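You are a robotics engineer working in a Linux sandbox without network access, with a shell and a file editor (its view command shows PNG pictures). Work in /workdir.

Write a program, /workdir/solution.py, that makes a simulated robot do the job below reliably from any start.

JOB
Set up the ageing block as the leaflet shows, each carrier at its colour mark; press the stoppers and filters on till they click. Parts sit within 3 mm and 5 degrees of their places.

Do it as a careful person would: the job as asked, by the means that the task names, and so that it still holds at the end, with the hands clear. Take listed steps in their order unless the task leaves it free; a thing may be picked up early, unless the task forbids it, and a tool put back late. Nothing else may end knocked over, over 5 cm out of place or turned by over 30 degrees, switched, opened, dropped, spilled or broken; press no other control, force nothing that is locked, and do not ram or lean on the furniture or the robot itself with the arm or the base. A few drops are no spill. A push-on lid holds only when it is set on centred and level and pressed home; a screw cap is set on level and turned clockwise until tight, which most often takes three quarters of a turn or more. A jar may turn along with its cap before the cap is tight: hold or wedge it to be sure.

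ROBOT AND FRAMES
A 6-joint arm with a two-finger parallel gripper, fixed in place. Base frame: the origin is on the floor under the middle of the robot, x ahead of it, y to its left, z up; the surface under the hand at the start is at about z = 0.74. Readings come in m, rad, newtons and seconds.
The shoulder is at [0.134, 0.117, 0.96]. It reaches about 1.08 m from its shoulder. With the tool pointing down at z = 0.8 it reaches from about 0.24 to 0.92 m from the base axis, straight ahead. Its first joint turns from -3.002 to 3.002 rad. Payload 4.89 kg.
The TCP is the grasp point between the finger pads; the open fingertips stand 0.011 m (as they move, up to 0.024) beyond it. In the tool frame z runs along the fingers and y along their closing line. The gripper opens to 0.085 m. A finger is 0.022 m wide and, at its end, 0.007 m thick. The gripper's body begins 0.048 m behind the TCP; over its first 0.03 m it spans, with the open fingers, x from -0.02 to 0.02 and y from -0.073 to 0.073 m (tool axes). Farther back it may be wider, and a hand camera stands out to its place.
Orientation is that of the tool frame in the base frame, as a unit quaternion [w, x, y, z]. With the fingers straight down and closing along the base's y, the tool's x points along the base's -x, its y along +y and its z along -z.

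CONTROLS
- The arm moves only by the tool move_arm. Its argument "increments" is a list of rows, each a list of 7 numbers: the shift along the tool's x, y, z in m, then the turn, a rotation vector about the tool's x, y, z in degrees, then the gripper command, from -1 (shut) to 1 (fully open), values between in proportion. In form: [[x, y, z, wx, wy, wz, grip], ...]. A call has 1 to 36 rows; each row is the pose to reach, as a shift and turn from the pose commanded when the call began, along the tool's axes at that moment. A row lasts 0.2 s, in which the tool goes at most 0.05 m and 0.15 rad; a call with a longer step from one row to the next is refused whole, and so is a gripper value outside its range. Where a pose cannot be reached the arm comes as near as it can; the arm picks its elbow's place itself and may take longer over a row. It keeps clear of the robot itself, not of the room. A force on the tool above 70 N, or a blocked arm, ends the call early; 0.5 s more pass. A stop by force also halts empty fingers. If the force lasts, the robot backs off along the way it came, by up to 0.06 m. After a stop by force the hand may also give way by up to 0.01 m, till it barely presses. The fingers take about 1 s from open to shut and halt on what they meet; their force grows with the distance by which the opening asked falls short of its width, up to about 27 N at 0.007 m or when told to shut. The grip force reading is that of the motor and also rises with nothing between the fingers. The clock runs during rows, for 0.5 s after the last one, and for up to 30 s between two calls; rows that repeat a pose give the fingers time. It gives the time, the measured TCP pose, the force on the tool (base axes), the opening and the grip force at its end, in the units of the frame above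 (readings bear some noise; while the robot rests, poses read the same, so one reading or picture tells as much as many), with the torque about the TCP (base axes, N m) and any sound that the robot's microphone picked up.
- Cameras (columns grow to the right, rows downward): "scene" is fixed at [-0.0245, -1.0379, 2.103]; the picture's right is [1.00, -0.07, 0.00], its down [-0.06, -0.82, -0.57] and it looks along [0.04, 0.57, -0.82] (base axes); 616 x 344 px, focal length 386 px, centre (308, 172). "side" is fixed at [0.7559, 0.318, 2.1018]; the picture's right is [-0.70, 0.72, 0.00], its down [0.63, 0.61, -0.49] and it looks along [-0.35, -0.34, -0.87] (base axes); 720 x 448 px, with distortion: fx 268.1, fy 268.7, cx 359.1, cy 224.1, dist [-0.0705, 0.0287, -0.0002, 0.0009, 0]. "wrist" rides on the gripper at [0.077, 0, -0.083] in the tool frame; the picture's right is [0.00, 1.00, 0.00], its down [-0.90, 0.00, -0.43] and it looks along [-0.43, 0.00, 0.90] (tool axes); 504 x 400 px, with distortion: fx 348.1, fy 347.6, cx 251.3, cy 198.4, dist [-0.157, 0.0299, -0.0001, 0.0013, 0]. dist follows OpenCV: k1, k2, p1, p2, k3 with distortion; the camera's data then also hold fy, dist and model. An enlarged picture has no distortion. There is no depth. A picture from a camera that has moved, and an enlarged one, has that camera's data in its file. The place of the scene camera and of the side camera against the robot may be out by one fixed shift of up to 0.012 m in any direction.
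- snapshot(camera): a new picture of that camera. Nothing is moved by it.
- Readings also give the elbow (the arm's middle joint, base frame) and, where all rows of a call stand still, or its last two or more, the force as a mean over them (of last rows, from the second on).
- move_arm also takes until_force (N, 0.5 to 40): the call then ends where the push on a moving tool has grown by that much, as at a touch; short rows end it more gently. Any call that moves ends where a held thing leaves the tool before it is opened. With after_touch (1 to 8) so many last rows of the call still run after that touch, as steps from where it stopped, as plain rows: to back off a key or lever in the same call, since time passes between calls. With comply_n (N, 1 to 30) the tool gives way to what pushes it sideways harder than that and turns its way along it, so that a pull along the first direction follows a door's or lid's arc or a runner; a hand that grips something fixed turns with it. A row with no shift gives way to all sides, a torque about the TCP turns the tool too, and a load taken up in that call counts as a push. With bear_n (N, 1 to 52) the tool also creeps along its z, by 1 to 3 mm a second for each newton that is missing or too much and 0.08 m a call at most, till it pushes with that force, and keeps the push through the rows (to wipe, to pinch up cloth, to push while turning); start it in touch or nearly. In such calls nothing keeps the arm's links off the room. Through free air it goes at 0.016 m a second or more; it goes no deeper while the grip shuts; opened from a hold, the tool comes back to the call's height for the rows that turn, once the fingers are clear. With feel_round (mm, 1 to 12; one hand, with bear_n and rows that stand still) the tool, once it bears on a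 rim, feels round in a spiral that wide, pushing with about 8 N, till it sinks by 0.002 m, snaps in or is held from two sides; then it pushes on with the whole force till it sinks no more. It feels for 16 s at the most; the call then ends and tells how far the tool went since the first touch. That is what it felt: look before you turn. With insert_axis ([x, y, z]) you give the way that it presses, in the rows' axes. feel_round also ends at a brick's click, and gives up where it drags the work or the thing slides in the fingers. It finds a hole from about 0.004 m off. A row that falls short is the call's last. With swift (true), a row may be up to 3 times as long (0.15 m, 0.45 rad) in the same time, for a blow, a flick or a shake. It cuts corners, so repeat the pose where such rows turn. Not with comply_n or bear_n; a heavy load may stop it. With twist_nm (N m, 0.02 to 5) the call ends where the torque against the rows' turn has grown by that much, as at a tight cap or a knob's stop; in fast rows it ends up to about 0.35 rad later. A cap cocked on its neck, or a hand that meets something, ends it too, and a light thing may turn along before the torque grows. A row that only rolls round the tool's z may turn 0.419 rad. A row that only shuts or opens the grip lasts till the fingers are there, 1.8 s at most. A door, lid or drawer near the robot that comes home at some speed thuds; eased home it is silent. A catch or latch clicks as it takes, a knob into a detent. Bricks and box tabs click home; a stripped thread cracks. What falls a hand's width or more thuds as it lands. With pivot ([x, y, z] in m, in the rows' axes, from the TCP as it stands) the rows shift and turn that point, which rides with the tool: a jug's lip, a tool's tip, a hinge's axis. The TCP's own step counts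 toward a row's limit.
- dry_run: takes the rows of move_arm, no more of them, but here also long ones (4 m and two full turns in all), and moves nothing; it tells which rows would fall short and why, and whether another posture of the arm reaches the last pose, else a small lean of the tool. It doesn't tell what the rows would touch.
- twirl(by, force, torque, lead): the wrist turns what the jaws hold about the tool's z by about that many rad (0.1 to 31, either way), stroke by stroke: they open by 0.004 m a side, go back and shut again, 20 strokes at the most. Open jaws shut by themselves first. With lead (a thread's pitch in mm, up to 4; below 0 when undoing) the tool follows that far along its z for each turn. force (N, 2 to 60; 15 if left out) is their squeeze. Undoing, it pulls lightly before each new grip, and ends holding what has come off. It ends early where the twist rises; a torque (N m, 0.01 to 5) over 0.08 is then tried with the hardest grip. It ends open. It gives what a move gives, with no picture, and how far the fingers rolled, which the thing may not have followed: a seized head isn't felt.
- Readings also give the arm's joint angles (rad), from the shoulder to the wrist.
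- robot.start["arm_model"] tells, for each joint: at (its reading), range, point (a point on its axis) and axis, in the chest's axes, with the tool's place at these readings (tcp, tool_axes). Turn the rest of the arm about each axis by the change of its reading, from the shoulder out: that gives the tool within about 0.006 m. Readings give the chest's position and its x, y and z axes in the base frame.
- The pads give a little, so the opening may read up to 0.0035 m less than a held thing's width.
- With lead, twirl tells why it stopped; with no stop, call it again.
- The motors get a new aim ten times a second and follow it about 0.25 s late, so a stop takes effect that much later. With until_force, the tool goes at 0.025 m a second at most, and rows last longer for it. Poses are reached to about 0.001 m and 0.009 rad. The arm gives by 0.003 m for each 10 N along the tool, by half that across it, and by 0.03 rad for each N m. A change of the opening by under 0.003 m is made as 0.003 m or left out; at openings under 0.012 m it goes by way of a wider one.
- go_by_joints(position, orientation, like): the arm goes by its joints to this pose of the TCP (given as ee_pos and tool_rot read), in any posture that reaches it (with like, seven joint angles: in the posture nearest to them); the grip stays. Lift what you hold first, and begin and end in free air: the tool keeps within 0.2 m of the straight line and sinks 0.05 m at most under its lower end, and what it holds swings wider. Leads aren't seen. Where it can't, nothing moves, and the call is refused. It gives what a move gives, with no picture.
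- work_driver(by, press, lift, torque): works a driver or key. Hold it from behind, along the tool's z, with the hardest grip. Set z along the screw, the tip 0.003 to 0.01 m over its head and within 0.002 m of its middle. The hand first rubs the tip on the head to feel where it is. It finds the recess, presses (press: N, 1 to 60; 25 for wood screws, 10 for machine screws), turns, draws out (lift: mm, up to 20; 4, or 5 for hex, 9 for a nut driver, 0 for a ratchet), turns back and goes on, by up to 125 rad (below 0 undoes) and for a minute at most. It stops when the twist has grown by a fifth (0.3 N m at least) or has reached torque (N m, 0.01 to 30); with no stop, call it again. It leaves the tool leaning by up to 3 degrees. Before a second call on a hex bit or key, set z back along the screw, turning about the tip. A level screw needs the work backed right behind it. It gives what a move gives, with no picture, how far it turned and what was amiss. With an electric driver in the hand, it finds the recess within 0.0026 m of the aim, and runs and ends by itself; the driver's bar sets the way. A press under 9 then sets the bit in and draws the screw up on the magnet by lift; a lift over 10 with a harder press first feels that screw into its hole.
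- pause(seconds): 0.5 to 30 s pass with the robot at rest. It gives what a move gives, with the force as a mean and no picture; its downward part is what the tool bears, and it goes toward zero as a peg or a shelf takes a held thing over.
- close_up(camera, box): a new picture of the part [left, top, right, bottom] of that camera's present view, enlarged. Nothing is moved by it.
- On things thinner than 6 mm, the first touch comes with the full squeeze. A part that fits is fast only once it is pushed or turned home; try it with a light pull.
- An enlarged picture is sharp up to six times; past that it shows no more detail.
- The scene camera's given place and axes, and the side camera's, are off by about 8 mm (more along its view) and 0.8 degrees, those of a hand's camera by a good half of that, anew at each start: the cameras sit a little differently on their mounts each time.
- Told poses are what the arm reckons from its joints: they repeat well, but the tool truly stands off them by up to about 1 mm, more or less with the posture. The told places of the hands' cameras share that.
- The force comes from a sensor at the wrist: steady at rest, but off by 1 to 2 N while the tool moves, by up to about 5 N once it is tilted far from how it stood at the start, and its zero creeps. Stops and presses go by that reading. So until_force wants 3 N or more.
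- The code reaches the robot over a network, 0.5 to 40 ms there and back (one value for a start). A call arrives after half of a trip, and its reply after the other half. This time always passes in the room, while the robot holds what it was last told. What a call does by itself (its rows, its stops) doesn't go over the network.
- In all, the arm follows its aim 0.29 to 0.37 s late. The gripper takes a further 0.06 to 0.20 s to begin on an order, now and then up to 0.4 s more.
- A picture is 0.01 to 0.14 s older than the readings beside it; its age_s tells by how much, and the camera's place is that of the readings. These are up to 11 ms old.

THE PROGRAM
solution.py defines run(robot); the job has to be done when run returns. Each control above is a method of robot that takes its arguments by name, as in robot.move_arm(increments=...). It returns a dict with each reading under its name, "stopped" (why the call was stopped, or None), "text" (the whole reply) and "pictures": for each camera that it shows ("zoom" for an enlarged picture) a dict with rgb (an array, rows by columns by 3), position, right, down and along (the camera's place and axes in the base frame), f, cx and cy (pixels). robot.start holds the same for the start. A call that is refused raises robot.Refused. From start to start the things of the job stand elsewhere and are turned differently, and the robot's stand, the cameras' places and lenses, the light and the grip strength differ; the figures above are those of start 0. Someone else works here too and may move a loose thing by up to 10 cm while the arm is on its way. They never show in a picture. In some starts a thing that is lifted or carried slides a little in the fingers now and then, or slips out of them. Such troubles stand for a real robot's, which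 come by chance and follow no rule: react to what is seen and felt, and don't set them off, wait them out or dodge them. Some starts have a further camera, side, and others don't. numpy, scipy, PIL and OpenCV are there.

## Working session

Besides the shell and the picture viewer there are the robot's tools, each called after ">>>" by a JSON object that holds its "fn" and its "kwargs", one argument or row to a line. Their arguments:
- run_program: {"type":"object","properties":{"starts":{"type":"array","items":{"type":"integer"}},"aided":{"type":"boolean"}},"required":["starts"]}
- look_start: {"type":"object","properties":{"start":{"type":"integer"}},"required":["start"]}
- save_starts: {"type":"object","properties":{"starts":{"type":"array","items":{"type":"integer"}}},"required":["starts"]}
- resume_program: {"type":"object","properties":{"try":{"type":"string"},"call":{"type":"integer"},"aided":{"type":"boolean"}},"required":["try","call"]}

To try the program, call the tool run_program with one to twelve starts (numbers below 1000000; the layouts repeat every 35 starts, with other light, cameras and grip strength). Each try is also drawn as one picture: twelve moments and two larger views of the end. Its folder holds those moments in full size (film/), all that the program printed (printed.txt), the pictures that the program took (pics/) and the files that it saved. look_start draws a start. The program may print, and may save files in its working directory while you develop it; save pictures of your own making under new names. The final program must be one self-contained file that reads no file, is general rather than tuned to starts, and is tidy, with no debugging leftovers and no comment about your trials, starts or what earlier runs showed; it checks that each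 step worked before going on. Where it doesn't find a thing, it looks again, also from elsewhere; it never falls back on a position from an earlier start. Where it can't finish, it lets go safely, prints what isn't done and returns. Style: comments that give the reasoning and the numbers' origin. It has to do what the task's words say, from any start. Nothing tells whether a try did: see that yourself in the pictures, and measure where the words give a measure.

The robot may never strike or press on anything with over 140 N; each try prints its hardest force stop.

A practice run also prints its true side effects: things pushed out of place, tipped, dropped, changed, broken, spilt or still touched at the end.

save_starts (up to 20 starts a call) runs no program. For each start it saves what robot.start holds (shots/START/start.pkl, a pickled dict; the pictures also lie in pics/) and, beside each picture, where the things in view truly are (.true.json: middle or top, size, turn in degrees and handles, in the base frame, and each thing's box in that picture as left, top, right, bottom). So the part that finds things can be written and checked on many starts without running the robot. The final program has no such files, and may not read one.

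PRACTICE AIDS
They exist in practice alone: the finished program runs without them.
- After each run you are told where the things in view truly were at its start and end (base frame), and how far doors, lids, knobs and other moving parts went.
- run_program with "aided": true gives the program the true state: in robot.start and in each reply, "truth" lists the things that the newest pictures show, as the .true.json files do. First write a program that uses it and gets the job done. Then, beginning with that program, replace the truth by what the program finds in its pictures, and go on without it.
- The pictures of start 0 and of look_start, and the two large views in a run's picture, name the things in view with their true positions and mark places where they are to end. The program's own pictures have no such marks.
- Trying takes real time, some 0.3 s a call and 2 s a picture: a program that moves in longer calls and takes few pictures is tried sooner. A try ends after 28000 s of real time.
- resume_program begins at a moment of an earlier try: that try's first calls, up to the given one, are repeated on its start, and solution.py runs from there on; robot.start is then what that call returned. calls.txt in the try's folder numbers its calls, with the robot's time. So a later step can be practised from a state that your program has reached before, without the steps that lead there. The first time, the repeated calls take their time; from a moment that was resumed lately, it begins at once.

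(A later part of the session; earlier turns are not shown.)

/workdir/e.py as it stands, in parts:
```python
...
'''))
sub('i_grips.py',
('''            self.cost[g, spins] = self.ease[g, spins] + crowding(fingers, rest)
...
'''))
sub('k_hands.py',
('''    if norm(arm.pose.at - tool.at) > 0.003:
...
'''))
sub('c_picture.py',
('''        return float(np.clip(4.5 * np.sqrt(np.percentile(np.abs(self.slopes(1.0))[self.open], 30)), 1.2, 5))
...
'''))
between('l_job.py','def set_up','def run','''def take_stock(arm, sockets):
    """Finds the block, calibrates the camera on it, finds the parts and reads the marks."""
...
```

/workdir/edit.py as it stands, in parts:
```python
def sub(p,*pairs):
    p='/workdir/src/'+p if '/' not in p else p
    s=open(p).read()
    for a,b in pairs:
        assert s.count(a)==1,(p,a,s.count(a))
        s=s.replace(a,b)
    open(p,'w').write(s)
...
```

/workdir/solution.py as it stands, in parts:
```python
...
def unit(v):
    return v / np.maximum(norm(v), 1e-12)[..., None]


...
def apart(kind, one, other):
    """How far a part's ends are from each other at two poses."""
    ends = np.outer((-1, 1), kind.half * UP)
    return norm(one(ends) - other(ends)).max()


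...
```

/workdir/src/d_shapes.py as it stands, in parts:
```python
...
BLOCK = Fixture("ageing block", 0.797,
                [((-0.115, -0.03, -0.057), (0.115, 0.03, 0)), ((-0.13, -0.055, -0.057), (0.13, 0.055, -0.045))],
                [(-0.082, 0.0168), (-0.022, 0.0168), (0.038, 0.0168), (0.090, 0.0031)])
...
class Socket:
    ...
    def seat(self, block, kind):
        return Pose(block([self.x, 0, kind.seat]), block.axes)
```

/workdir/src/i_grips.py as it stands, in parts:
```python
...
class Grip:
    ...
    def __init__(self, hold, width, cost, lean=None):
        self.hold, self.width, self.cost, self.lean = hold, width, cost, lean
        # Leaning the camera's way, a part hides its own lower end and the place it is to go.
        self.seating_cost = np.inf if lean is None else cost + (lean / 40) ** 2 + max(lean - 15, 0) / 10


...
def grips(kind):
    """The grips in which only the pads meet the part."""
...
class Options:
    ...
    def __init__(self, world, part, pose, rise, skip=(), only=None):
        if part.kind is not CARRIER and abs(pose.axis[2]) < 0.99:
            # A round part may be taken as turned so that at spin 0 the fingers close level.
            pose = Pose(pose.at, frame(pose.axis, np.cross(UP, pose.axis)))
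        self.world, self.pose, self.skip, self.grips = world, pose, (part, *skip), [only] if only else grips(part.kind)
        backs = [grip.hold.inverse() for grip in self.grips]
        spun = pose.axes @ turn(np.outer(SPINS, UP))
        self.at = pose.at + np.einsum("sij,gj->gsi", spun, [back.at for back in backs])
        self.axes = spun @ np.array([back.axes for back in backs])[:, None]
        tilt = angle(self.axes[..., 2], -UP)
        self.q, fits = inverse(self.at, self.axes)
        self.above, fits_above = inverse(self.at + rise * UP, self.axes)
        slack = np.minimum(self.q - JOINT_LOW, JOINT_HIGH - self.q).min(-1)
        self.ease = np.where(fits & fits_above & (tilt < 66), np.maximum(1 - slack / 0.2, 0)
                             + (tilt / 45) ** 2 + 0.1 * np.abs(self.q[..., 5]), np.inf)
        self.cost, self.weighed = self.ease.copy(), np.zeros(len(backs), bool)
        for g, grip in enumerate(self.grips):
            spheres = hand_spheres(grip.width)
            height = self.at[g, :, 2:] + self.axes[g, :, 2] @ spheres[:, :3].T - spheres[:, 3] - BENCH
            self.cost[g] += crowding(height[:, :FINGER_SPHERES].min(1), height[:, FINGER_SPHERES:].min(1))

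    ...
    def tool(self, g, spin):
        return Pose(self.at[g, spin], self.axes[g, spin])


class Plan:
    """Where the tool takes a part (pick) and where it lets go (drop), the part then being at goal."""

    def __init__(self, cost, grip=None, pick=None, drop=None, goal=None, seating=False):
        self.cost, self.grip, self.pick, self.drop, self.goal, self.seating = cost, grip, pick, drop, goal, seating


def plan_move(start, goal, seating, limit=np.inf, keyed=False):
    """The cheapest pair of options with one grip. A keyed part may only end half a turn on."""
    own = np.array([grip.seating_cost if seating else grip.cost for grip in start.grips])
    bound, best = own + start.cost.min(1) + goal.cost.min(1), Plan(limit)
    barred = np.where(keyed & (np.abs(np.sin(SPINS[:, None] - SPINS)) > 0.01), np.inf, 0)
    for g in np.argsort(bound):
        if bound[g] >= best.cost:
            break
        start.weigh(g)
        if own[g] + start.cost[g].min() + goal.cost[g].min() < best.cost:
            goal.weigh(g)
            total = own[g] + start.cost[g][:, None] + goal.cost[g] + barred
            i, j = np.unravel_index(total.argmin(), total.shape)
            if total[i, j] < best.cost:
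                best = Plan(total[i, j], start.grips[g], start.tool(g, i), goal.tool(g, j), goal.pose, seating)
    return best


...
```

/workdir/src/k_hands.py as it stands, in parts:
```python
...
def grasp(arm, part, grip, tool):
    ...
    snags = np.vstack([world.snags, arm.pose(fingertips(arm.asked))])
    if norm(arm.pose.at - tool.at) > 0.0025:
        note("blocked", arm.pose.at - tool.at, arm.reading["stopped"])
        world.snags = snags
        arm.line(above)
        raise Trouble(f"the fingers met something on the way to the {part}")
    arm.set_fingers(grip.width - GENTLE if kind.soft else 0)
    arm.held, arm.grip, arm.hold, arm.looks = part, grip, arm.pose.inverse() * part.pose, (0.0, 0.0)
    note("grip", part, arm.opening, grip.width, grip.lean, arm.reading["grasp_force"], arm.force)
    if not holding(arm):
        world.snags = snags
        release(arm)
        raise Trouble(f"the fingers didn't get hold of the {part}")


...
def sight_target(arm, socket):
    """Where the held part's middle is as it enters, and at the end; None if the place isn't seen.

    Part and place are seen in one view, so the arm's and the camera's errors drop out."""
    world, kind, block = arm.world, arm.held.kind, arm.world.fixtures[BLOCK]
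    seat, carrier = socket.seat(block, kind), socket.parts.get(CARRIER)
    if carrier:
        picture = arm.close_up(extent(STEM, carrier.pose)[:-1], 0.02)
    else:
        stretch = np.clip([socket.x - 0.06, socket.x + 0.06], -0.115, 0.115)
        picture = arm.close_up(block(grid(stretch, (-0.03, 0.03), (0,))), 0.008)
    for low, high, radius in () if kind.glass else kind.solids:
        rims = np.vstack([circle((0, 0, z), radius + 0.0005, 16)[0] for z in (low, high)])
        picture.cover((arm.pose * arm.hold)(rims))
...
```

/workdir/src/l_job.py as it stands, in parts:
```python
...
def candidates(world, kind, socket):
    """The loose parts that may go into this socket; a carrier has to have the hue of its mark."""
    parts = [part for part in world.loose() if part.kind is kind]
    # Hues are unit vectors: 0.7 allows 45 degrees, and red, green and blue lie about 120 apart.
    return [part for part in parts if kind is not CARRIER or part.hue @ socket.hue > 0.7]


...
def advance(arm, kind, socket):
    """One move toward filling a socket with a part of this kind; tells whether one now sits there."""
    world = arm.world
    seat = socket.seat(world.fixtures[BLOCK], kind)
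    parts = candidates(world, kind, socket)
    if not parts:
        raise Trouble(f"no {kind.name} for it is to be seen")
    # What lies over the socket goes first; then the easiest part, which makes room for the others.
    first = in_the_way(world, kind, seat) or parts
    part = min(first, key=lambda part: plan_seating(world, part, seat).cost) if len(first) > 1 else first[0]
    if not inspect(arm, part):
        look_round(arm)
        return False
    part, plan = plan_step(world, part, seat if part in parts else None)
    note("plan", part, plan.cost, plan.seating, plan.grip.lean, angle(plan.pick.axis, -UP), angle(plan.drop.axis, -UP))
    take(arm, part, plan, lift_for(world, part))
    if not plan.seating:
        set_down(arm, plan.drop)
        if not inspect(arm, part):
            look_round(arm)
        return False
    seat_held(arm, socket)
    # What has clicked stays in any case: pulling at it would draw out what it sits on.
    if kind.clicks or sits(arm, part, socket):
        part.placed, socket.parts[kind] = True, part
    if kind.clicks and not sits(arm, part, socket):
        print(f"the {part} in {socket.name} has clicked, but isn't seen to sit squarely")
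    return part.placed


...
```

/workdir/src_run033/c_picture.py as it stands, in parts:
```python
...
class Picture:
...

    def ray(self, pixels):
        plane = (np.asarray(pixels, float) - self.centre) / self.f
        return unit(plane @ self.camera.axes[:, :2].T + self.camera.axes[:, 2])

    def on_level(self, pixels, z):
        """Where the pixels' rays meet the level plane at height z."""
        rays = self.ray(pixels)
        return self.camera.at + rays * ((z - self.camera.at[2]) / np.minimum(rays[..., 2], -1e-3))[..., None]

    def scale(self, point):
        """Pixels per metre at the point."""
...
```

```bash
cd /workdir && grep -n "\.goal\|start\.pose\|options\.pose\|\.lean\b\|on_level\|\.ray(" src/*.py drv/log.py summ.py dev.py | grep -v "^src/f_motion"; python3 - <<'E'
from edit import *
sub('c_picture.py',('''    def ray(self, pixels):
        plane = (np.asarray(pixels, float) - self.centre) / self.f
        return unit(plane @ self.camera.axes[:, :2].T + self.camera.axes[:, 2])

    def on_level(self, pixels, z):
        """Where the pixels' rays meet the level plane at height z."""
        rays = self.ray(pixels)
        return self.camera.at + rays * ((z - self.camera.at[2]) / np.minimum(rays[..., 2], -1e-3))[..., None]

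''',''))
sub('k_hands.py',("    world, kind, block = arm.world, arm.held.kind, arm.world.fixtures[BLOCK]\n","    kind, block = arm.held.kind, arm.world.fixtures[BLOCK]\n"),
 ("grip.width, grip.lean, arm.reading","grip.width, grip.seating_cost, arm.reading"))
sub('i_grips.py',("self.hold, self.width, self.cost, self.lean = hold, width, cost, lean","self.hold, self.width, self.cost = hold, width, cost"),
 ("self.world, self.pose, self.skip, self.grips = world, pose, (part, *skip), [only] if only else grips(part.kind)","self.world, self.skip, self.grips = world, (part, *skip), [only] if only else grips(part.kind)"),
 ('''    """Where the tool takes a part (pick) and where it lets go (drop), the part then being at goal."""

    def __init__(self, cost, grip=None, pick=None, drop=None, goal=None, seating=False):
        self.cost, self.grip, self.pick, self.drop, self.goal, self.seating = cost, grip, pick, drop, goal, seating
''','''    """Where the tool takes a part (pick), where it lets go (drop), and whether that is at the part's seat."""

    def __init__(self, cost, grip=None, pick=None, drop=None, seating=False):
        self.cost, self.grip, self.pick, self.drop, self.seating = cost, grip, pick, drop, seating
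'''),
 ("goal.tool(g, j), goal.pose, seating)","goal.tool(g, j), seating)"))
sub('l_job.py',("plan.seating, plan.grip.lean, angle","plan.seating, plan.grip.seating_cost, angle"),
 ("    # Hues are unit vectors: 0.7 allows 45 degrees, and red, green and blue lie about 120 apart.","    # Hues are unit vectors: 0.7 allows 45 degrees, and the marks' hues lie at least 70 apart."))
E
./build.sh; python3 -m pyflakes solution.py 2>/dev/null; cat src/d_shapes.py src/e_world.py
```

```text
src/c_picture.py:57:    def on_level(self, pixels, z):
src/c_picture.py:59:        rays = self.ray(pixels)
src/i_grips.py:10:        self.hold, self.width, self.cost, self.lean = hold, width, cost, lean
src/i_grips.py:121:        self.cost, self.grip, self.pick, self.drop, self.goal, self.seating = cost, grip, pick, drop, goal, seating
src/k_hands.py:87:    note("grip", part, arm.opening, grip.width, grip.lean, arm.reading["grasp_force"], arm.force)
src/l_job.py:81:    note("plan", part, plan.cost, plan.seating, plan.grip.lean, angle(plan.pick.axis, -UP), angle(plan.drop.axis, -UP))

# ---------------------------------------------------------------- the things' shapes
# All sizes were measured on enlarged pictures of the parts.

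class Fixture:
    """The block or a board: boxes to keep clear of, and the outline of its level top."""

    def __init__(self, name, top, boxes, holes):
        self.name, self.top, self.holes = name, top, np.array(holes)
        self.boxes = [np.array(box) for box in boxes]
        (x0, y0, _), (x1, y1, _) = self.boxes[0]
        self.points, self.tangents = joined(
            [rectangle(x0, x1, y0, y1, 0, 0.005)]
            + [circle((x, 0, 0), radius, max(int(2200 * radius), 12)) for x, radius in holes])
        # Every edge that it has, as lines of points.
        self.lines = [circle((x, 0, 0), radius, 24)[0][np.arange(25) % 24] for x, radius in holes]
        for box in self.boxes:
            corners = grid(*box.T)
            self.lines += [corners[[a, b]] for a, b in itertools.combinations(range(8), 2) if a ^ b in (1, 2, 4)]

    def outline(self, pose):
        return pose(self.points), self.tangents @ pose.axes.T, np.ones(len(self.points), bool)


# A fixture's origin is the middle of its top, x along its holes, with the small hole at +x.
BLOCK = Fixture("ageing block", 0.797,
                [((-0.115, -0.03, -0.057), (0.115, 0.03, 0)), ((-0.13, -0.055, -0.057), (0.13, 0.055, -0.045))],
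                [(-0.082, 0.0168), (-0.022, 0.0168), (0.038, 0.0168), (0.090, 0.0031)])
TUBE_BOARD = Fixture("tube board", 0.778,
                     [((-0.1, -0.025, -0.03), (0.1, 0.025, 0)), ((-0.105, -0.13, -0.038), (0.105, 0.04, -0.03))],
                     [(-0.07, 0.017), (0.0, 0.017), (0.07, 0.017)])
CARRIER_BOARD = Fixture("carrier board", 0.778,
                        [((-0.125, -0.02, -0.03), (0.125, 0.02, 0)), ((-0.13, -0.13, -0.038), (0.13, 0.04, -0.03))],
                        [(-0.10, 0.0125), (-0.03, 0.0125), (0.04, 0.0125), (0.105, 0.0031)])
BOARD = 0.008


class Kind:
    """A part that is round about its z axis; z points up when it sits in the block.

    solids: stacked cylinders (from z, to z, radius). rims: circles that show (z, radius).
    rests: how it can rest on a level top (tilt in degrees, height of its middle).
    leans: the same where one end is on something else.
    handles: the heights on its axis at which the fingers may take it, the best first.
    seat: how high its middle sits over the block's top. sink: how far it slides in to get there.
    sure: the least score of match() in close views that shows it to be there.
    cone: the two circles of a pointed end. plates: flat pieces that it carries.
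    coloured: the stretches that have its colour (like solids), if not all of it has.
    soft: a hard grip would squash it. glass: it can be seen through. clicks: it snaps home."""

    def __init__(self, name, solids, rims, rests=(), handles=(), seat=0.0, sink=0.0, sure=0.0,
                 leans=(), cone=None, plates=None, coloured=None, soft=False, glass=False, clicks=False):
        self.name, self.solids, self.handles = name, np.array(solids), handles
        self.rests, self.leans = list(rests), list(leans)
        self.seat, self.sink, self.sure, self.soft, self.glass, self.clicks = seat, sink, sure, soft, glass, clicks
        self.half = self.solids[:, 1].max()
        self.radius = self.solids[:, 2].max()
        self.plates, self.circles = plates, rims
        self.rims = joined([circle(UP, 0, 0)] + [circle((0, 0, z), r, int(np.clip(2400 * r, 12, 36))) for z, r in rims])
        # The side lines, as height, radius and slope; where they lie depends on the line of sight.
        self.sides = np.array([(z, r, 0) for low, high, r in solids if high - low > 0.005
                               for z in span(low + 0.0015, high - 0.0015, max(0.002, (high - low) / 24))])
        if cone is not None:
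            (z, r), (dz, dr) = cone[0], np.subtract(cone[1], cone[0])
            self.sides = np.vstack([self.sides, [(z + k * dz, r + k * dr, dr / dz) for k in span(0.1, 0.9, 0.16)]])
        coloured = solids if coloured is None else coloured
        self.inner = np.vstack([circle((0, 0, z), 0.7 * r, 6)[0] for low, high, r in coloured
                                for z in span(low + 0.0015, high - 0.0015, 0.012)])
        beside = [circle((0, 0, z), r + 0.005, 12)[0] for low, high, r in coloured for z in span(low, high, 0.012)]
        beyond = [circle((0, 0, z), r, 6)[0] for low, high, r in coloured for z in (low - 0.005, high + 0.005)]
        self.outer = np.vstack(beside + beyond)

    def outline(self, pose, camera):
        """Points and tangents of the edges, and which of them the part leaves in sight."""
        eye = pose.inverse()(camera)
        toward, far = np.arctan2(eye[1], eye[0]), np.hypot(eye[0], eye[1])
        # The rims are turned toward the camera, so that the part's own spin doesn't count.
        spin = np.column_stack([level(toward), level(toward + np.pi / 2), UP])
        curves = [(self.rims[0] @ spin.T, self.rims[1] @ spin.T)]
        z, r, slope = self.sides.T
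        for sign in (-1, 1):
            out = level(toward + sign * np.arccos(np.clip((r + slope * (eye[2] - z)) / max(far, 1e-6), -1, 1)))
            curves.append((r[:, None] * out + z[:, None] * UP, unit(UP + slope[:, None] * out)))
        if self.plates is not None:
            curves.append(self.plates.edges(eye))
        points, tangents = joined(curves)
        seen = ~self.hides(points, eye)
        if self.plates is not None:
            seen &= ~self.plates.hides(points, eye)
        if self.glass:
            # A tube's two ends show through the glass; the far side of its band only from above.
            seen |= (np.abs(points[:, 2]) > self.half - 0.001) | (unit(eye - self.half * UP)[2] > 0.6)
        # An edge that runs along the line of sight shows no direction.
        seen &= np.abs((unit(eye - points) * tangents).sum(1)) < 0.985
        return pose(points), tangents @ pose.axes.T, seen

    def surround(self, pose, camera):
        """Points inside the part's coloured stretches, and points that show just beside them."""
        eye = pose.inverse()(camera)
        beside = ~self.hides(self.outer + 0.2 * unit(self.outer - eye), eye, -0.0025)
        return pose(self.inner), pose(self.outer[beside])

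    def hides(self, points, eye, inset=0.0003):
        """Whether the lines from points to eye (both in the part's frame) pass through the part."""
        way = eye - points
        rise = np.where(np.abs(way[:, 2]) < 1e-9, 1e-9, way[:, 2])
        closest = -(points[:, :2] * way[:, :2]).sum(1) / np.maximum((way[:, :2] ** 2).sum(1), 1e-12)
        hidden = np.zeros(len(points), bool)
        for low, high, radius in self.solids:
            a, b = (low + inset - points[:, 2]) / rise, (high - inset - points[:, 2]) / rise
            first, last = np.maximum(np.minimum(a, b), 0), np.minimum(np.maximum(a, b), 1)
            at = np.clip(closest, first, last)
            hidden |= (first < last) & (norm(points[:, :2] + at[:, None] * way[:, :2]) < radius - inset)
        return hidden

    def spheres(self):
        """Centres and radii of spheres that about fill the part."""
        return np.array([(0, 0, z, r) for low, high, r in self.solids
                         for z in span(min(low + r, (low + high) / 2), max(high - r, (low + high) / 2), 0.012)])


class Specimens:
    """The two dumb-bell strips on a carrier, down to their necks; they are 0.002 m thick."""

    SIDE, HEIGHTS, HALF_WIDTHS = 0.007, (-0.039, -0.0205, -0.0105, 0.0035), (0.003, 0.003, 0.007, 0.007)

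    def __init__(self, step):
        half = list(zip(self.HALF_WIDTHS, self.HEIGHTS))
        line = [(-x, z) for x, z in half] + half[::-1]
        self.points, self.tangents = joined([polyline([(x, y, z) for x, z in line], step)
                                             for y in (-self.SIDE, self.SIDE)])

    def edges(self, eye):
        """Points and tangents of their outlines: where a narrow face shows, that is its far edge."""
        way, across = eye - self.points, np.array([0, 1.0, 0])
        shows = np.sign((np.cross(self.tangents, across) * way).sum(1))
        return self.points - 0.001 * np.outer(np.sign(way[:, 1]) * shows, across), self.tangents

    def hides(self, points, eye):
        way, hidden = eye - points, np.zeros(len(points), bool)
        for y in (-self.SIDE, self.SIDE):
            share = (y - points[:, 1]) / np.where(np.abs(way[:, 1]) < 1e-9, 1e-9, way[:, 1])
            x, _, z = (points + share[:, None] * way).T
            hidden |= ((share > 0) & (np.abs(y - points[:, 1]) > 0.002)
                       & (np.abs(x) < np.interp(z, self.HEIGHTS, self.HALF_WIDTHS, right=0)))
        return hidden


THERMOMETER = Kind("thermometer",
                   solids=[(-0.0435, -0.0405, 0.001), (-0.0405, 0.0315, 0.0023), (0.0315, 0.0435, 0.0145)],
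                   rims=[(-0.0435, 0.0007), (0.0315, 0.0143), (0.0433, 0.0143)],
                   cone=[(-0.0435, 0.0007), (-0.0405, 0.0023)],
                   rests=[(81, 0.009)], leans=[(75, 0.005), (87, 0.0125)], handles=[0.0375],
                   seat=-0.001, sink=0.045, sure=0.39)
TUBE = Kind("tube", solids=[(-0.055, 0.055, 0.016)],
            rims=[(-0.0545, 0.0156), (0.046, 0.0161), (0.051, 0.0161), (0.0552, 0.016)],
            rests=[(0, 0.055), (90, 0.016)], leans=[(40, 0.052), (52, 0.046), (64, 0.038), (77, 0.028)],
            handles=[0.040, 0.022, 0.0, -0.022, -0.040], seat=0.010, sink=0.045, sure=0.68, glass=True)
CARRIER = Kind("carrier", solids=[(-0.075, -0.072, 0.012), (-0.072, 0.075, 0.004)],
               rims=[(-0.072, 0.012), (0.047, 0.004), (0.061, 0.004), (0.0753, 0.003)],
               rests=[(0, 0.075), (93, 0.009)], handles=[0.060, 0.045], seat=0.034, sink=0.107, sure=0.62,
               plates=Specimens(0.0025), coloured=[(-0.035, 0.003, 0.009), (0.047, 0.061, 0.004)])
# The stretches of a carrier that show above its stopper, and through the tube below it.
WAIST = Kind("specimens", solids=[(-0.030, 0.014, 0.004)], rims=[], plates=Specimens(0.0012))
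STEM = Kind("stem", solids=[(0.046, 0.075, 0.004)], rims=CARRIER.circles[1:])
STOPPER = Kind("stopper", solids=[(-0.014, 0.0, 0.0128), (0.0, 0.014, 0.018)],
               rims=[(-0.014, 0.0046), (-0.0118, 0.0126), (0.0, 0.018), (0.014, 0.018), (0.014, 0.0046)],
               rests=[(0, 0.014), (70, 0.016), (90, 0.018), (180, 0.014)], handles=[0.007],
               seat=0.066, sink=0.057, sure=0.72, soft=True, clicks=True)
FILTER = Kind("filter", solids=[(-0.012, 0.002, 0.008), (0.002, 0.012, 0.012)],
              rims=[(-0.012, 0.0045), (-0.012, 0.0079), (0.0022, 0.0119), (0.0118, 0.0118), (0.0126, 0.0096)],
              rests=[(0, 0.012), (74, 0.011), (90, 0.012), (180, 0.012)], handles=[0.007],
              seat=0.109, sink=0.013, sure=0.9, clicks=True)


def tilted(tilt, yaw):
    """Axes whose z leans by tilt (degrees) toward yaw (rad)."""
    return turn(yaw * UP) @ turn([0, np.radians(tilt), 0])


class Part:
    """A loose part; its pose is None while it is held or lost."""

    def __init__(self, kind, pose=None):
        self.kind, self.pose = kind, pose
        self.hue, self.placed = None, False

    def __str__(self):
        return self.kind.name

    def gaps(self, points):
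        """About how far the points are from the part."""
        spheres = self.kind.spheres()
        return (norm(points[:, None] - self.pose(spheres[:, :3])) - spheres[:, 3]).min(1)


class Socket:
    """A hole in the block, the hue of its mark and the parts that sit there, by kind."""

    def __init__(self, name, x):
        self.name, self.x = name, x
        self.hue, self.parts = None, {}

    def seat(self, block, kind):
        return Pose(block([self.x, 0, kind.seat]), block.axes)

# ---------------------------------------------------------------- room to move

@functools.lru_cache(64)
def hand_spheres(opening):
    """Spheres (centre in the tool frame, radius) that cover the hand; the fingers come first."""
    half, tip = opening / 2, tip_depth(opening)
    finger = [(x, half + y, tip, 0.0) for x in (-0.0105, 0.0105) for y in (0.0, 0.007)]
    finger += [(x, half + r, tip - back, r) for x in (-0.007, 0.0, 0.007)
               for back, r in ((0.004, 0.004), (0.011, 0.004), (0.019, 0.005), (0.029, 0.006))]
    finger += [(x, half + 0.014, tip - 0.049, 0.014) for x in (-0.005, 0.005)]
    finger += [(0.0, y, z, 0.021) for y in (0.022, 0.043 + 0.11 * opening) for z in (-0.067, -0.087)]
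    body = [(0.0, 0.0, -0.068, 0.021)] + [(0.0, 0.0, z, 0.043) for z in span(-0.27, -0.105, 0.03)]
    body += [(0.083, 0.0, -0.095, 0.023), (0.055, 0.0, -0.11, 0.012)]
    body += [(-0.043, y, z, 0.017) for y in (-0.009, 0.009) for z in (-0.09, -0.11)]
    return np.array(finger + [(x, -y, z, r) for x, y, z, r in finger] + body)


# Of those spheres each finger has 22.
FINGER_SPHERES = 44


def fingertips(opening):
    """The middles of the fingers' ends in the tool frame."""
    return np.array([(0, side * (opening / 2 + 0.0035), tip_depth(opening)) for side in (-1, 1)])


def arm_spheres(q):
    """Centres and radii of spheres over the wrist and the forearm."""
    elbow, first, second, third = forward(q)[2]
    links = [(second, third, (-0.2, 0.2, 0.6), 0.045), (first, second, (-0.1, 0.3, 0.65), 0.048),
             (first, elbow, (0.12, 0.25, 0.4, 0.6), 0.045)]
    return (np.stack([a + (b - a) * share for a, b, shares, _ in links for share in shares], -2),
            np.array([radius for _, _, shares, radius in links for _ in shares]))


class World:
    """What is known to stand on the bench."""

    CELL = 0.008

    def __init__(self):
        self.fixtures, self.parts = {}, []
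        self.cloud, self.clutter, self.bench_colour = None, None, None
        self.corner = np.array([-0.4, -1.4, BENCH])
        # How far the hand may be planned into the clutter's outline.
        self.brush = 0.0
        # Where the fingertips were at grips that failed: something too low to be mapped may lie there.
        self.snags = np.empty((0, 3))

    def move_block(self, pose):
        """What sits in the block goes along with it."""
        step = pose * self.fixtures.get(BLOCK, pose).inverse()
        self.fixtures[BLOCK] = pose
        for part in self.parts:
            if part.placed:
                part.pose = step * part.pose

    def solids(self, skip=(), boards=True):
        """Each solid's pose and half sizes: three for a box, radius and half height if round."""
        for fixture, pose in self.fixtures.items():
            for low, high in fixture.boxes[:2 if boards or fixture is BLOCK else 1]:
                yield Pose(pose((low + high) / 2), pose.axes), (high - low) / 2
        for part in self.parts:
            if part not in skip and part.pose is not None:
                for low, high, radius in part.kind.solids:
                    yield (Pose(part.pose((low + high) / 2 * UP), part.pose.axes),
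                           np.array([radius, (high - low) / 2]))
                if part.kind.plates is not None:
                    yield Pose(part.pose(-0.035 * UP), part.pose.axes), np.array([0.011, 0.035])

    def gaps(self, points, skip=(), within=0.09, boards=True):
        """Distances from points to the nearest known thing, the bench top aside."""
        flat = points.reshape(-1, 3)
        gap = np.full(len(flat), within)
        low, high = flat.min(0, initial=9) - within, flat.max(0, initial=-9) + within
        for pose, half in self.solids(skip, boards):
            if (pose.at + norm(half) < low).any() or (pose.at - norm(half) > high).any():
                continue
            near = np.flatnonzero((np.abs(flat - pose.at) < norm(half) + within).all(1))
            local = np.abs((flat[near] - pose.at) @ pose.axes)
            if len(half) == 2:
                local = np.stack([np.hypot(local[:, 0], local[:, 1]), local[:, 2]], 1)
            over = local - half
            gap[near] = np.minimum(gap[near], norm(np.maximum(over, 0)) + np.minimum(over.max(1), 0))
        return gap.reshape(points.shape[:-1])

    def clutter_gaps(self, points):
        """Distances from points to whatever else the stereo pictures showed."""
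        if self.clutter is None:
            return np.ones(points.shape[:-1])
        cells = (points.reshape(-1, 3) - self.corner) / self.CELL - 0.5
        return ndimage.map_coordinates(self.clutter, cells.T, order=1, mode="nearest").reshape(points.shape[:-1])

    def set_clutter(self, points):
        """Takes all beneath these points as solid."""
        shape = (225, 350, 70)
        cells = np.floor((points - self.corner) / self.CELL).astype(int)
        cells = cells[((cells >= 0) & (cells < shape)).all(1)]
        top = np.full(shape[:2], -1)
        np.maximum.at(top, (cells[:, 0], cells[:, 1]), cells[:, 2])
        # Plain faces give no points, and the fingers hide the tops of tall things: gaps of
        # 0.04 m are closed, and of 0.13 m between what stands over 0.16 m high.
        top = np.maximum(ndimage.grey_closing(top, size=5), ndimage.grey_closing(np.where(top > 20, top, -1), size=17))
        # Squared distances within each level, then across to the levels below; 0.1 m is far enough.
        far = 13
        levels = np.dstack([cv2.distanceTransform(np.uint8(top < k), cv2.DIST_L2, cv2.DIST_MASK_PRECISE)
                            for k in range(shape[2])]).clip(0, far) ** 2
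        for k in reversed(range(shape[2])):
            steps = np.arange(min(k, far) + 1)
            levels[..., k] = (np.sqrt((levels[..., k - steps] + steps ** 2).min(-1)) - 0.5) * self.CELL
        self.clutter = levels

    def room(self, q, opening, skip=(), load=None):
        """The least clearance of the fingers and of the rest of the robot at joint angles q (n, 6).

        load: spheres of a held part, in the tool frame; they count with the rest."""
        at, axes, _ = forward(q)
        spheres = hand_spheres(opening) if load is None else np.vstack([hand_spheres(opening), load])
        links, link_radii = arm_spheres(q)
        centres = np.concatenate([at[:, None] + spheres[:, :3] @ axes.transpose(0, 2, 1), links], 1)
        radii = np.concatenate([spheres[:, 3], link_radii])
        gap = np.minimum(self.gaps(centres, skip, within=0.08), centres[..., 2] - BENCH) - radii
        other = self.clutter_gaps(centres) - radii + self.brush
        # The stereo points are only good to some 8 mm, so fingers may come that much nearer.
        return (np.minimum(gap, other + 0.008)[:, :FINGER_SPHERES].min(1),
                np.minimum(gap, other)[:, FINGER_SPHERES:].min(1))

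    def in_sight(self, points, camera, skip=(), clutter=True):
        """Whether no known thing stands between each point and the camera (glass doesn't count)."""
        skip = list(skip) + [part for part in self.parts if part.kind.glass]
        steps = np.concatenate([span(0.004, 0.06, 0.004), span(0.066, 0.2, 0.007)])
        line = points[..., None, :] + steps[:, None] * unit(camera - points)[..., None, :]
        clear = self.gaps(line, skip, within=0.002).min(-1) > 0
        # Clutter is mapped coarsely, so only what lies well inside it counts as hidden.
        return clear & (self.clutter_gaps(line[..., 6::2, :]).min(-1) > -0.003) if clutter else clear

    def loose(self):
        """The parts whose places are known and that don't sit in the block yet."""
        return [part for part in self.parts if part.pose is not None and not part.placed]

    def strike_out(self, picture):
        """Takes the fixtures' edges out of a picture, so that no part is fitted to them."""
        picture.strike_out([pose(line) for fixture, pose in self.fixtures.items() for line in fixture.lines])
        return picture

    def taken(self, part, pose):
        """Whether the part at this pose would run through another one."""
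        others = World()
        others.parts = [other for other in self.parts if other is not part and not other.placed]
        return others.gaps(pose(part.kind.spheres()[:, :3])).min() < 0.001

    def floors(self, place):
        """The heights on which something at this place may rest."""
        low = float(self.floor(place))
        return sorted({low, max(low, float(self.floor(place, 0)))})

    def floor(self, points, box=1):
        """The height under each point of the bench or a fixture's base (box 1) or top (box 0)."""
        height = np.full(np.shape(points)[:-1], BENCH)
        for fixture, pose in self.fixtures.items():
            low, high = fixture.boxes[box]
            local = pose.inverse()(points)[..., :2]
            height = np.where(((local > low[:2]) & (local < high[:2])).all(-1), fixture.top + high[2], height)
        return height
```

```bash
cd /workdir && cat src/f_motion.py src/g_survey.py src/h_clutter.py
```

```text
# ---------------------------------------------------------------- moving and looking

class Trouble(Exception):
    """A step that didn't work and may be tried again."""


OPEN = 0.085
# Moves across the bench pass above this height: the finished block's filters reach 0.92.
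CRUISE = 0.95
# The wrist camera in the tool frame, and its lean toward the fingers (from the robot's data).
LENS, LENS_LEAN = np.array([0.077, 0.0, -0.083]), 25.5
# What is looked at is put this many degrees above the picture's middle, clear of the fingers.
AIM_HIGH = 9.5
# How much a turn of each joint counts in choosing among poses.
EFFORT = np.array([1, 1, 0.7, 0.4, 0.4, 0.3])


def hand_axes(yaw, lean):
    """Fingers down, leaning by lean (degrees) toward yaw (rad), the camera on the other side."""
    lean = np.radians(lean)
    z = np.sin(lean)[..., None] * level(yaw) - np.cos(lean)[..., None] * UP
    return frame(z, level(yaw + np.pi / 2))


def bearing(point):
    return np.arctan2(point[1] - SHOULDER[1], point[0] - SHOULDER[0])


class Arm:
    def __init__(self, robot, world):
        self.robot, self.world = robot, world
        self.reading = robot.start
        # The camera's error on its mount, its latest data, and the opening last asked of the fingers.
        self.eye, self.lens, self.asked = np.zeros(6), None, OPEN
        # The part in the fingers, its pose in the tool frame, the grip, and its apparent size and squash.
        self.held, self.hold, self.grip, self.looks = None, None, None, None
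        self.clicked = False

    @property
    def pose(self):
        w, x, y, z = self.reading["tool_rot"]
        return Pose(self.reading["ee_pos"], Rotation.from_quat([x, y, z, w]).as_matrix())

    @property
    def joints(self):
        return np.delete(self.reading["joint angles"], 2)

    @property
    def opening(self):
        return self.reading["opening"]

    @property
    def force(self):
        return np.array(self.reading["contact_force"])

    def load(self):
        """Spheres over the held part, in the tool frame."""
        if self.held is None:
            return None
        spheres = self.held.kind.spheres()
        return np.column_stack([self.hold(spheres[:, :3]), spheres[:, 3]])

    def rows(self, poses, rest=1, **options):
        """One call of move_arm through these poses, reckoned from the present reading."""
        back = self.pose.inverse()
        grip = 2 * self.asked / OPEN - 1
        steps = [back * pose for pose in poses]
        rows = [[*map(float, step.at), *map(float, np.degrees(rotvec(step.axes))), float(grip)] for step in steps]
        try:
            self.reading = self.robot.move_arm(increments=rows + rows[-1:] * rest, **options)
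        except self.robot.Refused as refusal:
            raise Trouble(f"a move was refused ({refusal})")
        self.clicked |= any(word in str(self.reading.get("heard")) for word in ("snap", "click"))
        return self.reading["stopped"]

    def follow(self, poses, **options):
        """Goes through poses in calls of at most 34 rows and well under half a turn."""
        while poses:
            turned = [norm(rotvec(self.pose.axes.T @ pose.axes)) > 2.6 for pose in poses[:34]]
            count = max(turned.index(True), 1) if any(turned) else 34
            # Each call begins from a reading, which may be a little off the last row; a row may
            # go 0.05 m and 0.15 rad at most.
            first = self.between(self.pose, poses[0], 0.049, 0.147)
            if self.rows(first + poses[1:count], **options):
                return self.reading["stopped"]
            poses = poses[count:]
        return None

    @staticmethod
    def between(start, goal, step=0.04, swing=0.12):
        shift, spin = goal.at - start.at, rotvec(goal.axes @ start.axes.T)
        count = int(np.ceil(max(norm(shift) / step, norm(spin) / swing, 1e-6)))
        return [start.nudged(np.concatenate([shift, spin]) * k / count) for k in range(1, count + 1)]

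    def line(self, goal, step=0.03, **options):
        """Goes straight to goal; tells why it stopped short, if it did."""
        return self.follow(self.between(self.pose, goal, step), **options)

    def settle(self, goal, within=0.0003):
        """Takes out what is left between the reading and goal."""
        for _ in range(3):
            if norm(goal.at - self.pose.at) < within and norm(rotvec(goal.axes @ self.pose.axes.T)) < 0.003:
                break
            self.line(goal)

    def set_fingers(self, opening):
        self.asked = float(np.clip(opening, 0, OPEN))
        # A stop may come before the fingers are there.
        for _ in range(3):
            if not self.rows([self.pose], rest=2):
                break

    def lowest(self, q):
        at, axes, _ = forward(q)
        spheres = hand_spheres(round(self.opening, 3))
        spheres = spheres if self.held is None else np.vstack([spheres, self.load()])
        return (at[:, None, 2] + axes[:, 2] @ spheres[:, :3].T - spheres[:, 3]).min(1)

    def clearance(self, q):
        return np.minimum(*self.world.room(q, round(self.opening, 3), (self.held,), self.load()))

    def raised(self, pose, height):
        """Joint angles for the pose lifted till the hand is above height, drawn in if out of reach."""
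        q = inverse(pose.at, pose.axes)[0]
        lift = max(height - self.lowest(q[None])[0], 0)
        for back in span(0, 0.3, 0.02):
            q, fits = inverse(pose.at + lift * UP - back * level(bearing(pose.at)), pose.axes)
            if fits:
                break
        return q

    def route(self, goal):
        """Joint angles along a way to goal: direct if that is clear, else by way of greater heights."""
        start, end = inverse(self.pose.at, self.pose.axes)[0], inverse(goal.at, goal.axes)[0]
        ends = self.clearance(np.array([start, end]))
        best = None
        for height in (0.0, CRUISE, CRUISE + 0.06, CRUISE + 0.12, CRUISE + 0.2):
            corners = [start, self.raised(self.pose, height), self.raised(goal, height), end]
            legs = [a + (b - a) * span(0, 1, 0.015 / max(np.abs(b - a) @ [1, 1, 0.7, 0.3, 0.3, 0.15], 0.015))[1:, None]
                    for a, b in zip(corners, corners[1:])]
            path = np.vstack(legs)
            at = forward(path)[0]
            # Near its ends the way can't have more room than they have.
            wanted = np.minimum(0.03, np.minimum(ends[0] - 0.003 + 0.1 * norm(at - at[0]),
                                                 ends[1] - 0.003 + 0.1 * norm(at - at[-1])))
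            short = (wanted - self.clearance(path)).max()
            # Things may have been moved, so a long way across never runs low.
            if norm(at[0, :2] - at[-1, :2]) > 0.1 or np.abs(end - start)[5] > 0.8:
                short = max(short, CRUISE - 0.03 - self.lowest(legs[1]).min())
            if best is None or short < best[0]:
                best = short, path
            if short <= 0:
                break
        if best[0] > 0.02:
            raise Trouble("there is no clear way for the arm")
        return best[1]

    def travel(self, goal):
        """Goes to goal through free air."""
        at, axes, _ = forward(self.route(goal))
        path, poses = [Pose(a, b) for a, b in zip(at, axes)] + [goal], [self.pose]
        for here, then in zip(path, path[1:]):
            if norm(then.at - poses[-1].at) > 0.045 or norm(rotvec(then.axes @ poses[-1].axes.T)) > 0.135:
                poses.append(here)
        stopped = self.follow(poses[1:] + [goal])
        if stopped:
            raise Trouble(f"the arm was stopped on its way ({stopped})")

    def snapshot(self):
        self.lens = self.robot.snapshot(camera="wrist")["pictures"]["wrist"]
        return Picture(self.lens, self.pose, self.opening, self.eye)

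    def close_up(self, points, margin):
        """An enlarged picture of these points with margin (m) around them."""
        lens, tool = self.lens, self.pose
        size = np.array(lens["rgb"].shape[1::-1])
        camera = Pose(tool(LENS), tool.axes @ turn([0, -np.radians(LENS_LEAN), 0]) @ turn(np.pi / 2 * UP))
        local = (camera * Pose(self.eye[:3], turn(self.eye[3:]))).inverse()(np.reshape(points, (-1, 3)))
        depth = np.maximum(local[:, 2:], 0.03)
        plane = np.clip(np.vstack([(local[:, :2] + sign * margin) / depth for sign in (-1, 1)]), -1, 1)
        distorted = plane * (1 + lens["dist"][0] * (plane ** 2).sum(1, keepdims=True))
        pixels = distorted * lens["f"] + (lens["cx"], lens["cy"])
        # Past six times an enlargement shows no more.
        half = size / 2 * np.clip((np.ptp(pixels, axis=0) / size).max(), 1 / 6, 1)
        middle = np.clip((pixels.min(0) + pixels.max(0)) / 2, half, size - half)
        box = [int(round(v)) for v in (*(middle - half), *(middle + half))]
        return Picture(self.robot.close_up(camera="wrist", box=box)["pictures"]["zoom"], tool, self.opening, self.eye)

    def viewpoints(self, target, distances, slants=(15, 27, 39, 51, 62), yaws=span(-100, 100, 20)):
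        """Free poses that look at target: (tool pose, direction of sight) for each."""
        distance, slant, yaw = grid(distances, slants, yaws).T
        yaw = bearing(target) + np.radians(yaw)
        sight = hand_axes(yaw, slant)[..., 2]
        axes = hand_axes(yaw, slant + AIM_HIGH - LENS_LEAN)
        at = target - distance[:, None] * sight - axes @ LENS
        q, fits = inverse(at, axes)
        fits[fits] = (self.clearance(q[fits]) > 0.025) & (self.lowest(q[fits]) > 0.885)
        return [(Pose(a, b), s) for a, b, s in zip(at[fits], axes[fits], sight[fits])]

    def effort(self, pose):
        """How far the joints have to turn to get there."""
        return np.abs(inverse(pose.at, pose.axes)[0] - self.joints) @ EFFORT


# ---------------------------------------------------------------- maps of level planes

class Chart:
    """A level grid over the bench, onto which pictures are laid."""

    def __init__(self, middle, yaw, size, cell):
        self.cell = cell
        self.shape = tuple(int(length / cell) for length in size)
        self.axes = turn(yaw * UP)
        self.yaw = yaw
        self.corner = np.asarray(middle) * (1, 1, 0) - self.axes[:, :2] @ (np.array(self.shape) * cell / 2)

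    def points(self, z, cells=None):
        cells = np.moveaxis(np.indices(self.shape), 0, -1) if cells is None else np.asarray(cells)
        return self.corner + z * UP + self.cell * cells @ self.axes[:, :2].T

    def cells(self, points):
        return (points - self.corner) @ self.axes[:, :2] / self.cell

    def pixels(self, picture, z):
        """Where each cell lies in the picture, by the plane's homography."""
        plane = np.column_stack([self.cell * self.axes[:, :2], self.corner + z * UP - picture.camera.at])
        across, down, depth = (picture.camera.axes.T @ plane).astype(np.float32)
        i, j = np.arange(self.shape[0], dtype=np.float32)[:, None], np.arange(self.shape[1], dtype=np.float32)
        far = np.maximum(depth[0] * i + depth[1] * j + depth[2], 1e-3)
        return np.stack([(row[0] * i + row[1] * j + row[2]) / far * np.float32(picture.f) + np.float32(middle)
                         for row, middle in zip((across, down), picture.centre)], -1)

    def edges(self, pictures, z):
        """The pictures' mean edge directions, as they would run if they lay at height z."""
        total, count = np.zeros(self.shape, np.complex64), np.zeros(self.shape, np.float32)
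        for picture in pictures:
            pixels = self.pixels(picture, z)
            rows, columns = picture.index(pixels)
            i, j = np.nonzero(picture.open[rows, columns][:-1, :-1])
            field = picture.edges(1.2)[rows[i, j], columns[i, j]]
            slope = np.sqrt(field)
            first, second = pixels[i + 1, j] - pixels[i, j], pixels[i, j + 1] - pixels[i, j]
            laid = (slope.real * first[:, 0] + slope.imag * first[:, 1]
                    + 1j * (slope.real * second[:, 0] + slope.imag * second[:, 1])) ** 2
            # Near views are sharper and count more.
            weight = np.minimum(np.abs(first[:, 0] * second[:, 1] - first[:, 1] * second[:, 0])
                                / (self.cell * 900) ** 2, 1)
            total[i, j] += weight * laid / (np.abs(laid) + 1e-9) * np.abs(field)
            count[i, j] += weight
        return total / np.maximum(count, 0.15)

    def colours(self, pictures, z):
        """The pictures' mean log colour at height z, and which cells they show."""
        total, count = np.zeros((*self.shape, 3), np.float32), np.zeros(self.shape, np.float32)
        for picture in pictures:
            pixels = self.pixels(picture, z)
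            shown = picture.open[picture.index(pixels)]
            total += np.log(sample(picture.smooth(), pixels) + 8) * shown[..., None]
            count += shown
        return total / np.maximum(count, 1)[..., None], count > 0

    def peaks(self, field, most):
        cells = np.argwhere((field == ndimage.maximum_filter(field, int(0.025 / self.cell))) & (field > 0))
        return cells[np.argsort(-field[tuple(cells.T)])[:most]]

    def scan(self, field, points, tangents, yaws, most):
        """The best places of a level outline in a field of edges: (score, point, yaw) for each."""
        spectrum = fft.fft2(field)
        best, best_yaw = np.full(self.shape, -1.0, np.float32), np.zeros(self.shape)
        for yaw in yaws:
            axes = turn((yaw - self.yaw) * UP)
            cells = np.round(points @ axes[:2].T / self.cell).astype(int)
            along = tangents @ axes[:2].T
            stencil = np.zeros(self.shape, np.complex64)
            np.add.at(stencil, tuple(cells.T), -(along[:, 0] + 1j * along[:, 1]) ** 2 / len(points))
            score = fft.ifft2(spectrum * np.conj(fft.fft2(stencil))).real
            best_yaw[score > best] = yaw
            best = np.maximum(best, score)
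        return [(best[tuple(cell)], self.points(0, cell), best_yaw[tuple(cell)]) for cell in self.peaks(best + 1, most)]


def scan_fixture(fixture, chart, pictures, yaws=np.radians(np.arange(0, 360, 4))):
    """The likeliest pose of a fixture on the chart, and its score."""
    field = chart.edges(pictures, fixture.top)
    score, at, yaw = chart.scan(field, fixture.points, fixture.tangents, yaws, 1)[0]
    return Pose(at + fixture.top * UP, turn(yaw * UP)), score


def fit_fixture(fixture, pose, pictures, reaches=(0.005, 0.003, 0.0015, 0.001), height=0.001):
    x, _, shares = fit_outline(lambda x, picture: fixture.outline(pose.nudged(x)),
                               [0.005, 0.005, height, 0, 0, 0.05], pictures, reaches)
    return pose.nudged(x), shares


def bench_chart(world):
    """A chart of all that the arm can reach on both sides of the block."""
    middle = bearing(world.fixtures[BLOCK].at)
    return Chart(SHOULDER + 0.70 * level(middle), middle, (0.9, 1.44), 0.002)


def bench_colour(world, pictures):
    """The usual log colour round the block; it takes the camera's cast and the light out of others."""
    block = world.fixtures[BLOCK]
    chart = Chart(block.at - 0.05 * level(bearing(block.at)), bearing(block.at), (0.3, 0.7), 0.005)
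    colour, shown = chart.colours(pictures, BENCH)
    return np.median(colour[shown], 0)


def find_boards(world, pictures):
    """Adds the two boards to the world, by the holes in their racks."""
    chart = bench_chart(world)
    for board in (TUBE_BOARD, CARRIER_BOARD):
        pose, _ = scan_fixture(board, chart, pictures, np.radians(np.arange(0, 360, 3)))
        pose, shares = fit_fixture(board, pose, pictures)
        # A rack looks much the same when turned round; the edge of its board tells the front.
        (x0, y0, _), (x1, y1, z) = board.boxes[1]
        points, tangents = rectangle(x0, x1, y0, y1, z, 0.005)
        ways = [pose, pose * Pose(np.zeros(3), turn(np.pi * UP))]
        pose = max(ways, key=lambda way: sum(agreement(picture, way(points), tangents @ way.axes.T, 1.5).sum()
                                             for picture in pictures))
        if shares.max() > 0.55:
            world.fixtures[board] = pose


# ---------------------------------------------------------------- first look round

def overlook(arm, yaw, radius, height, lean):
    """A picture from above the bench, with the camera at this radius and height."""
    axes = hand_axes(yaw, lean)
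    arm.travel(Pose(SHOULDER * (1, 1, 0) + radius * level(yaw) + height * UP - axes @ LENS, axes))
    return arm.snapshot()


def find_block(arm):
    """Pans along the bench from high up till the block shows."""
    first, best = bearing(arm.pose.at), (None, 0)
    for off in (0, -30, 30, -60, 60, -90, 90, -120, 120):
        yaw = np.clip(first + np.radians(off), -2.0, 2.0)
        picture = overlook(arm, yaw, 0.48, 1.30, 12)
        chart = Chart(SHOULDER + 0.72 * level(yaw), yaw, (0.8, 1.0), 0.0025)
        pose, _ = scan_fixture(BLOCK, chart, [picture])
        pose, shares = fit_fixture(BLOCK, pose, [picture], height=0.012)
        score = shares[0] * picture.shows(pose(BLOCK.points)).mean()
        best = max(best, (pose, score), key=lambda found: found[1])
        if score > 0.75:
            break
    if best[1] < 0.5:
        raise Trouble("the ageing block is not to be seen")
    return Pose(best[0].at * (1, 1, 0) + BLOCK.top * UP, best[0].axes)


def calibrate(arm, block):
    """Finds how the camera truly sits on the hand, from views of the block from all round.

    A shift of the camera turns with the hand and one of the block doesn't, so views from many
    sides tell them apart. Returns the block's pose and the pictures."""
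    views = [view for view in arm.viewpoints(block.at, (0.26, 0.30, 0.34), (12, 25, 38, 50))
             if arm.lowest(inverse(view[0].at, view[0].axes)[0][None])[0] > 0.95]
    pictures, traced = [], []
    for yaw, slant in ((-80, 25), (-40, 50), (0, 12), (0, 50), (40, 50), (80, 25), (40, 12)) if views else ():
        wanted = hand_axes(bearing(block.at) + np.radians(yaw), slant)
        pose, _ = min(views, key=lambda view: angle(view[1], wanted[:, 2])
                      + 0.4 * angle(view[0].axes[:, 1], wanted[:, 1]) + 30 * abs(view[0].at[2] - 1.03))
        arm.travel(pose)
        picture = arm.close_up(block(grid((-0.13, 0.13), (-0.055, 0.04), (-0.045, 0))), 0.012)
        yaws = np.arctan2(block.axes[1, 0], block.axes[0, 0]) + np.radians(span(-6, 6, 2))
        seen, _ = scan_fixture(BLOCK, Chart(block.at, 0, (0.4, 0.4), 0.0015), [picture], yaws)
        seen, shares = fit_fixture(BLOCK, seen, [picture], height=0.012)
        if shares[0] > 0.5 and norm(seen.at - block.at) < 0.05:
            pictures.append(picture), traced.append(picture.project(seen(BLOCK.points[::8])))
    if len(pictures) < 4:
        raise Trouble("the block can't be made out from near by")

    def seen_as(x, picture):
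        """The block's pose as the uncorrected camera would have it, for block step and eye x."""
        return picture.camera * (picture.told * Pose(x[6:9], turn(x[9:]))).inverse() * block.nudged(x[:6])

    # The mount is off by some 5 mm (more along its view) and half a degree; the block's height is known.
    leeway = np.array([0.02, 0.02, 0.0005, 1e-5, 1e-5, 0.1, 0.005, 0.005, 0.012, 0.01, 0.01, 0.01])
    rough = least_squares(lambda x: np.concatenate(
        [x / leeway] + [(picture.project(seen_as(x, picture)(BLOCK.points[::8])) - pixels).ravel()
                        for picture, pixels in zip(pictures, traced)]), np.zeros(12), x_scale=leeway).x
    fine, _, _ = fit_outline(lambda x, picture: BLOCK.outline(seen_as(rough + x, picture)),
                             leeway, pictures, (0.002, 0.001, 0.001))
    x = rough + fine
    arm.eye = x[6:]
    for picture in pictures:
        picture.mount(arm.eye)
    return block.nudged(x[:6]), pictures


def survey(arm, middle, turned=0.0):
    """Two rows of overlapping pictures of the bench on both sides of the bearing middle."""
    far = [overlook(arm, middle + np.radians(off + turned), 0.66, 1.20, 7) for off in span(-42, 42, 10.5)[::-1]]
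    near = [overlook(arm, middle + np.radians(off + turned), 0.44, 1.20, 1) for off in span(-42, 42, 14)]
    return far, near



# ---------------------------------------------------------------- what else is in the way

def disparities(left, right, count):
    """By how many pixels (up to count) each spot of the left image lies further left in the right one."""
    matcher = cv2.StereoSGBM_create(0, count, 5, P1=300, P2=2400, uniquenessRatio=15, preFilterCap=31,
                                    speckleWindowSize=60, speckleRange=1, mode=cv2.STEREO_SGBM_MODE_HH4)
    # It is worked out in overlapping bands of rows, which takes a third of the memory.
    band, overlap = 85, 20
    pair = [np.pad(image, ((overlap, overlap), (count, 0), (0, 0)), "edge") for image in (left, right)]
    bands = [matcher.compute(*[image[top:top + band + 2 * overlap] for image in pair])[overlap:-overlap, count:]
             for top in range(0, len(left), band)]
    return np.vstack(bands) / 16


def stereo_points(left, right, nearest=0.13):
    """Points on surfaces with a pattern or an edge that both pictures show."""
    base = right.camera.at - left.camera.at
    along = left.camera.axis + right.camera.axis
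    x = unit(base)
    z = unit(along - (along @ x) * x)
    axes = np.column_stack([x, np.cross(z, x), z])
    # Both pictures are laid onto one plane parallel to the line between them, at 0.7 of their size.
    f, size = 0.7 * left.f, np.array([440, 340])
    rays = (np.dstack([np.indices(size[::-1])[::-1].transpose(1, 2, 0) - size / 2, np.full(size[::-1], f)])
            @ axes.T / f)
    count = 16 * int(f * norm(base) / nearest / 16 + 1)
    images, masks = [], []
    for picture in (left, right):
        pixels = picture.project(picture.camera.at + rays)
        masks.append(picture.open[picture.index(pixels)])
        images.append(sample(picture.smooth(0.8), pixels).astype(np.uint8))
    forth = disparities(*images, count)
    back = disparities(images[1][:, ::-1], images[0][:, ::-1], count)[:, ::-1]
    rows, columns = np.indices(forth.shape)
    match = np.clip(np.round(columns - forth).astype(int), 0, size[0] - 1)
    first = images[0].astype(np.float32)
    second = sample(images[1].astype(np.float32), np.dstack([columns - forth, rows]))
    # A match counts where the pattern across the picture is above the grain and alike in both.
    a, b = (cv2.Sobel(image, -1, 1, 0) / 8 for image in (first, second))
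    mean = lambda v: cv2.blur(v.sum(-1), (7, 7))
    alike = 2 * mean(a * b) / (mean(a * a) + mean(b * b) + 0.1 * left.grain ** 2)
    whole = cv2.erode((masks[0] & masks[1][rows, match]).astype(np.uint8), np.ones((7, 7))) > 0
    good = whole & (forth > 8) & (np.abs(back[rows, match] - forth) < 1) & (alike > 0.7)
    depth = f * norm(base) / np.maximum(forth, 1)
    # Near points are thinned out evenly, or a speck of false matches would pass for a surface.
    good &= (0.7549 * rows + 0.5698 * columns) % 1 < (depth / 0.38) ** 2
    return left.camera.at + rays[good] * depth[good, None]


def crowded(points):
    return points[cKDTree(points).query_ball_point(points, 0.012, return_length=True) > 25]


def stereo_cloud(rows):
    """Points above the bench, from neighbouring pictures in each row; lone ones are dropped."""
    points = np.vstack([stereo_points(a, b) for row in rows for a, b in zip(row, row[1:])])
    points = crowded(points[(points[:, 2] > BENCH + 0.016) & (norm(points[:, :2]) < 1.35)])
    # A repeated pattern gives specks in mid air; what truly stands higher than the parts is large.
    high = points[:, 2] > 0.92
    high[high] = cKDTree(points).query_ball_point(points[high], 0.035, return_length=True) < 120
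    return points[~high]


def map_clutter(world, keep=True):
    """What the known things don't account for is taken as clutter; stereo smears edges by some 12 mm.

    With keep, their points are dropped for good, so that they leave no ghosts when they move."""
    rest = world.cloud[world.gaps(world.cloud, within=0.02) > 0.014]
    world.set_clutter(crowded(rest))
    if keep:
        world.cloud = rest
```

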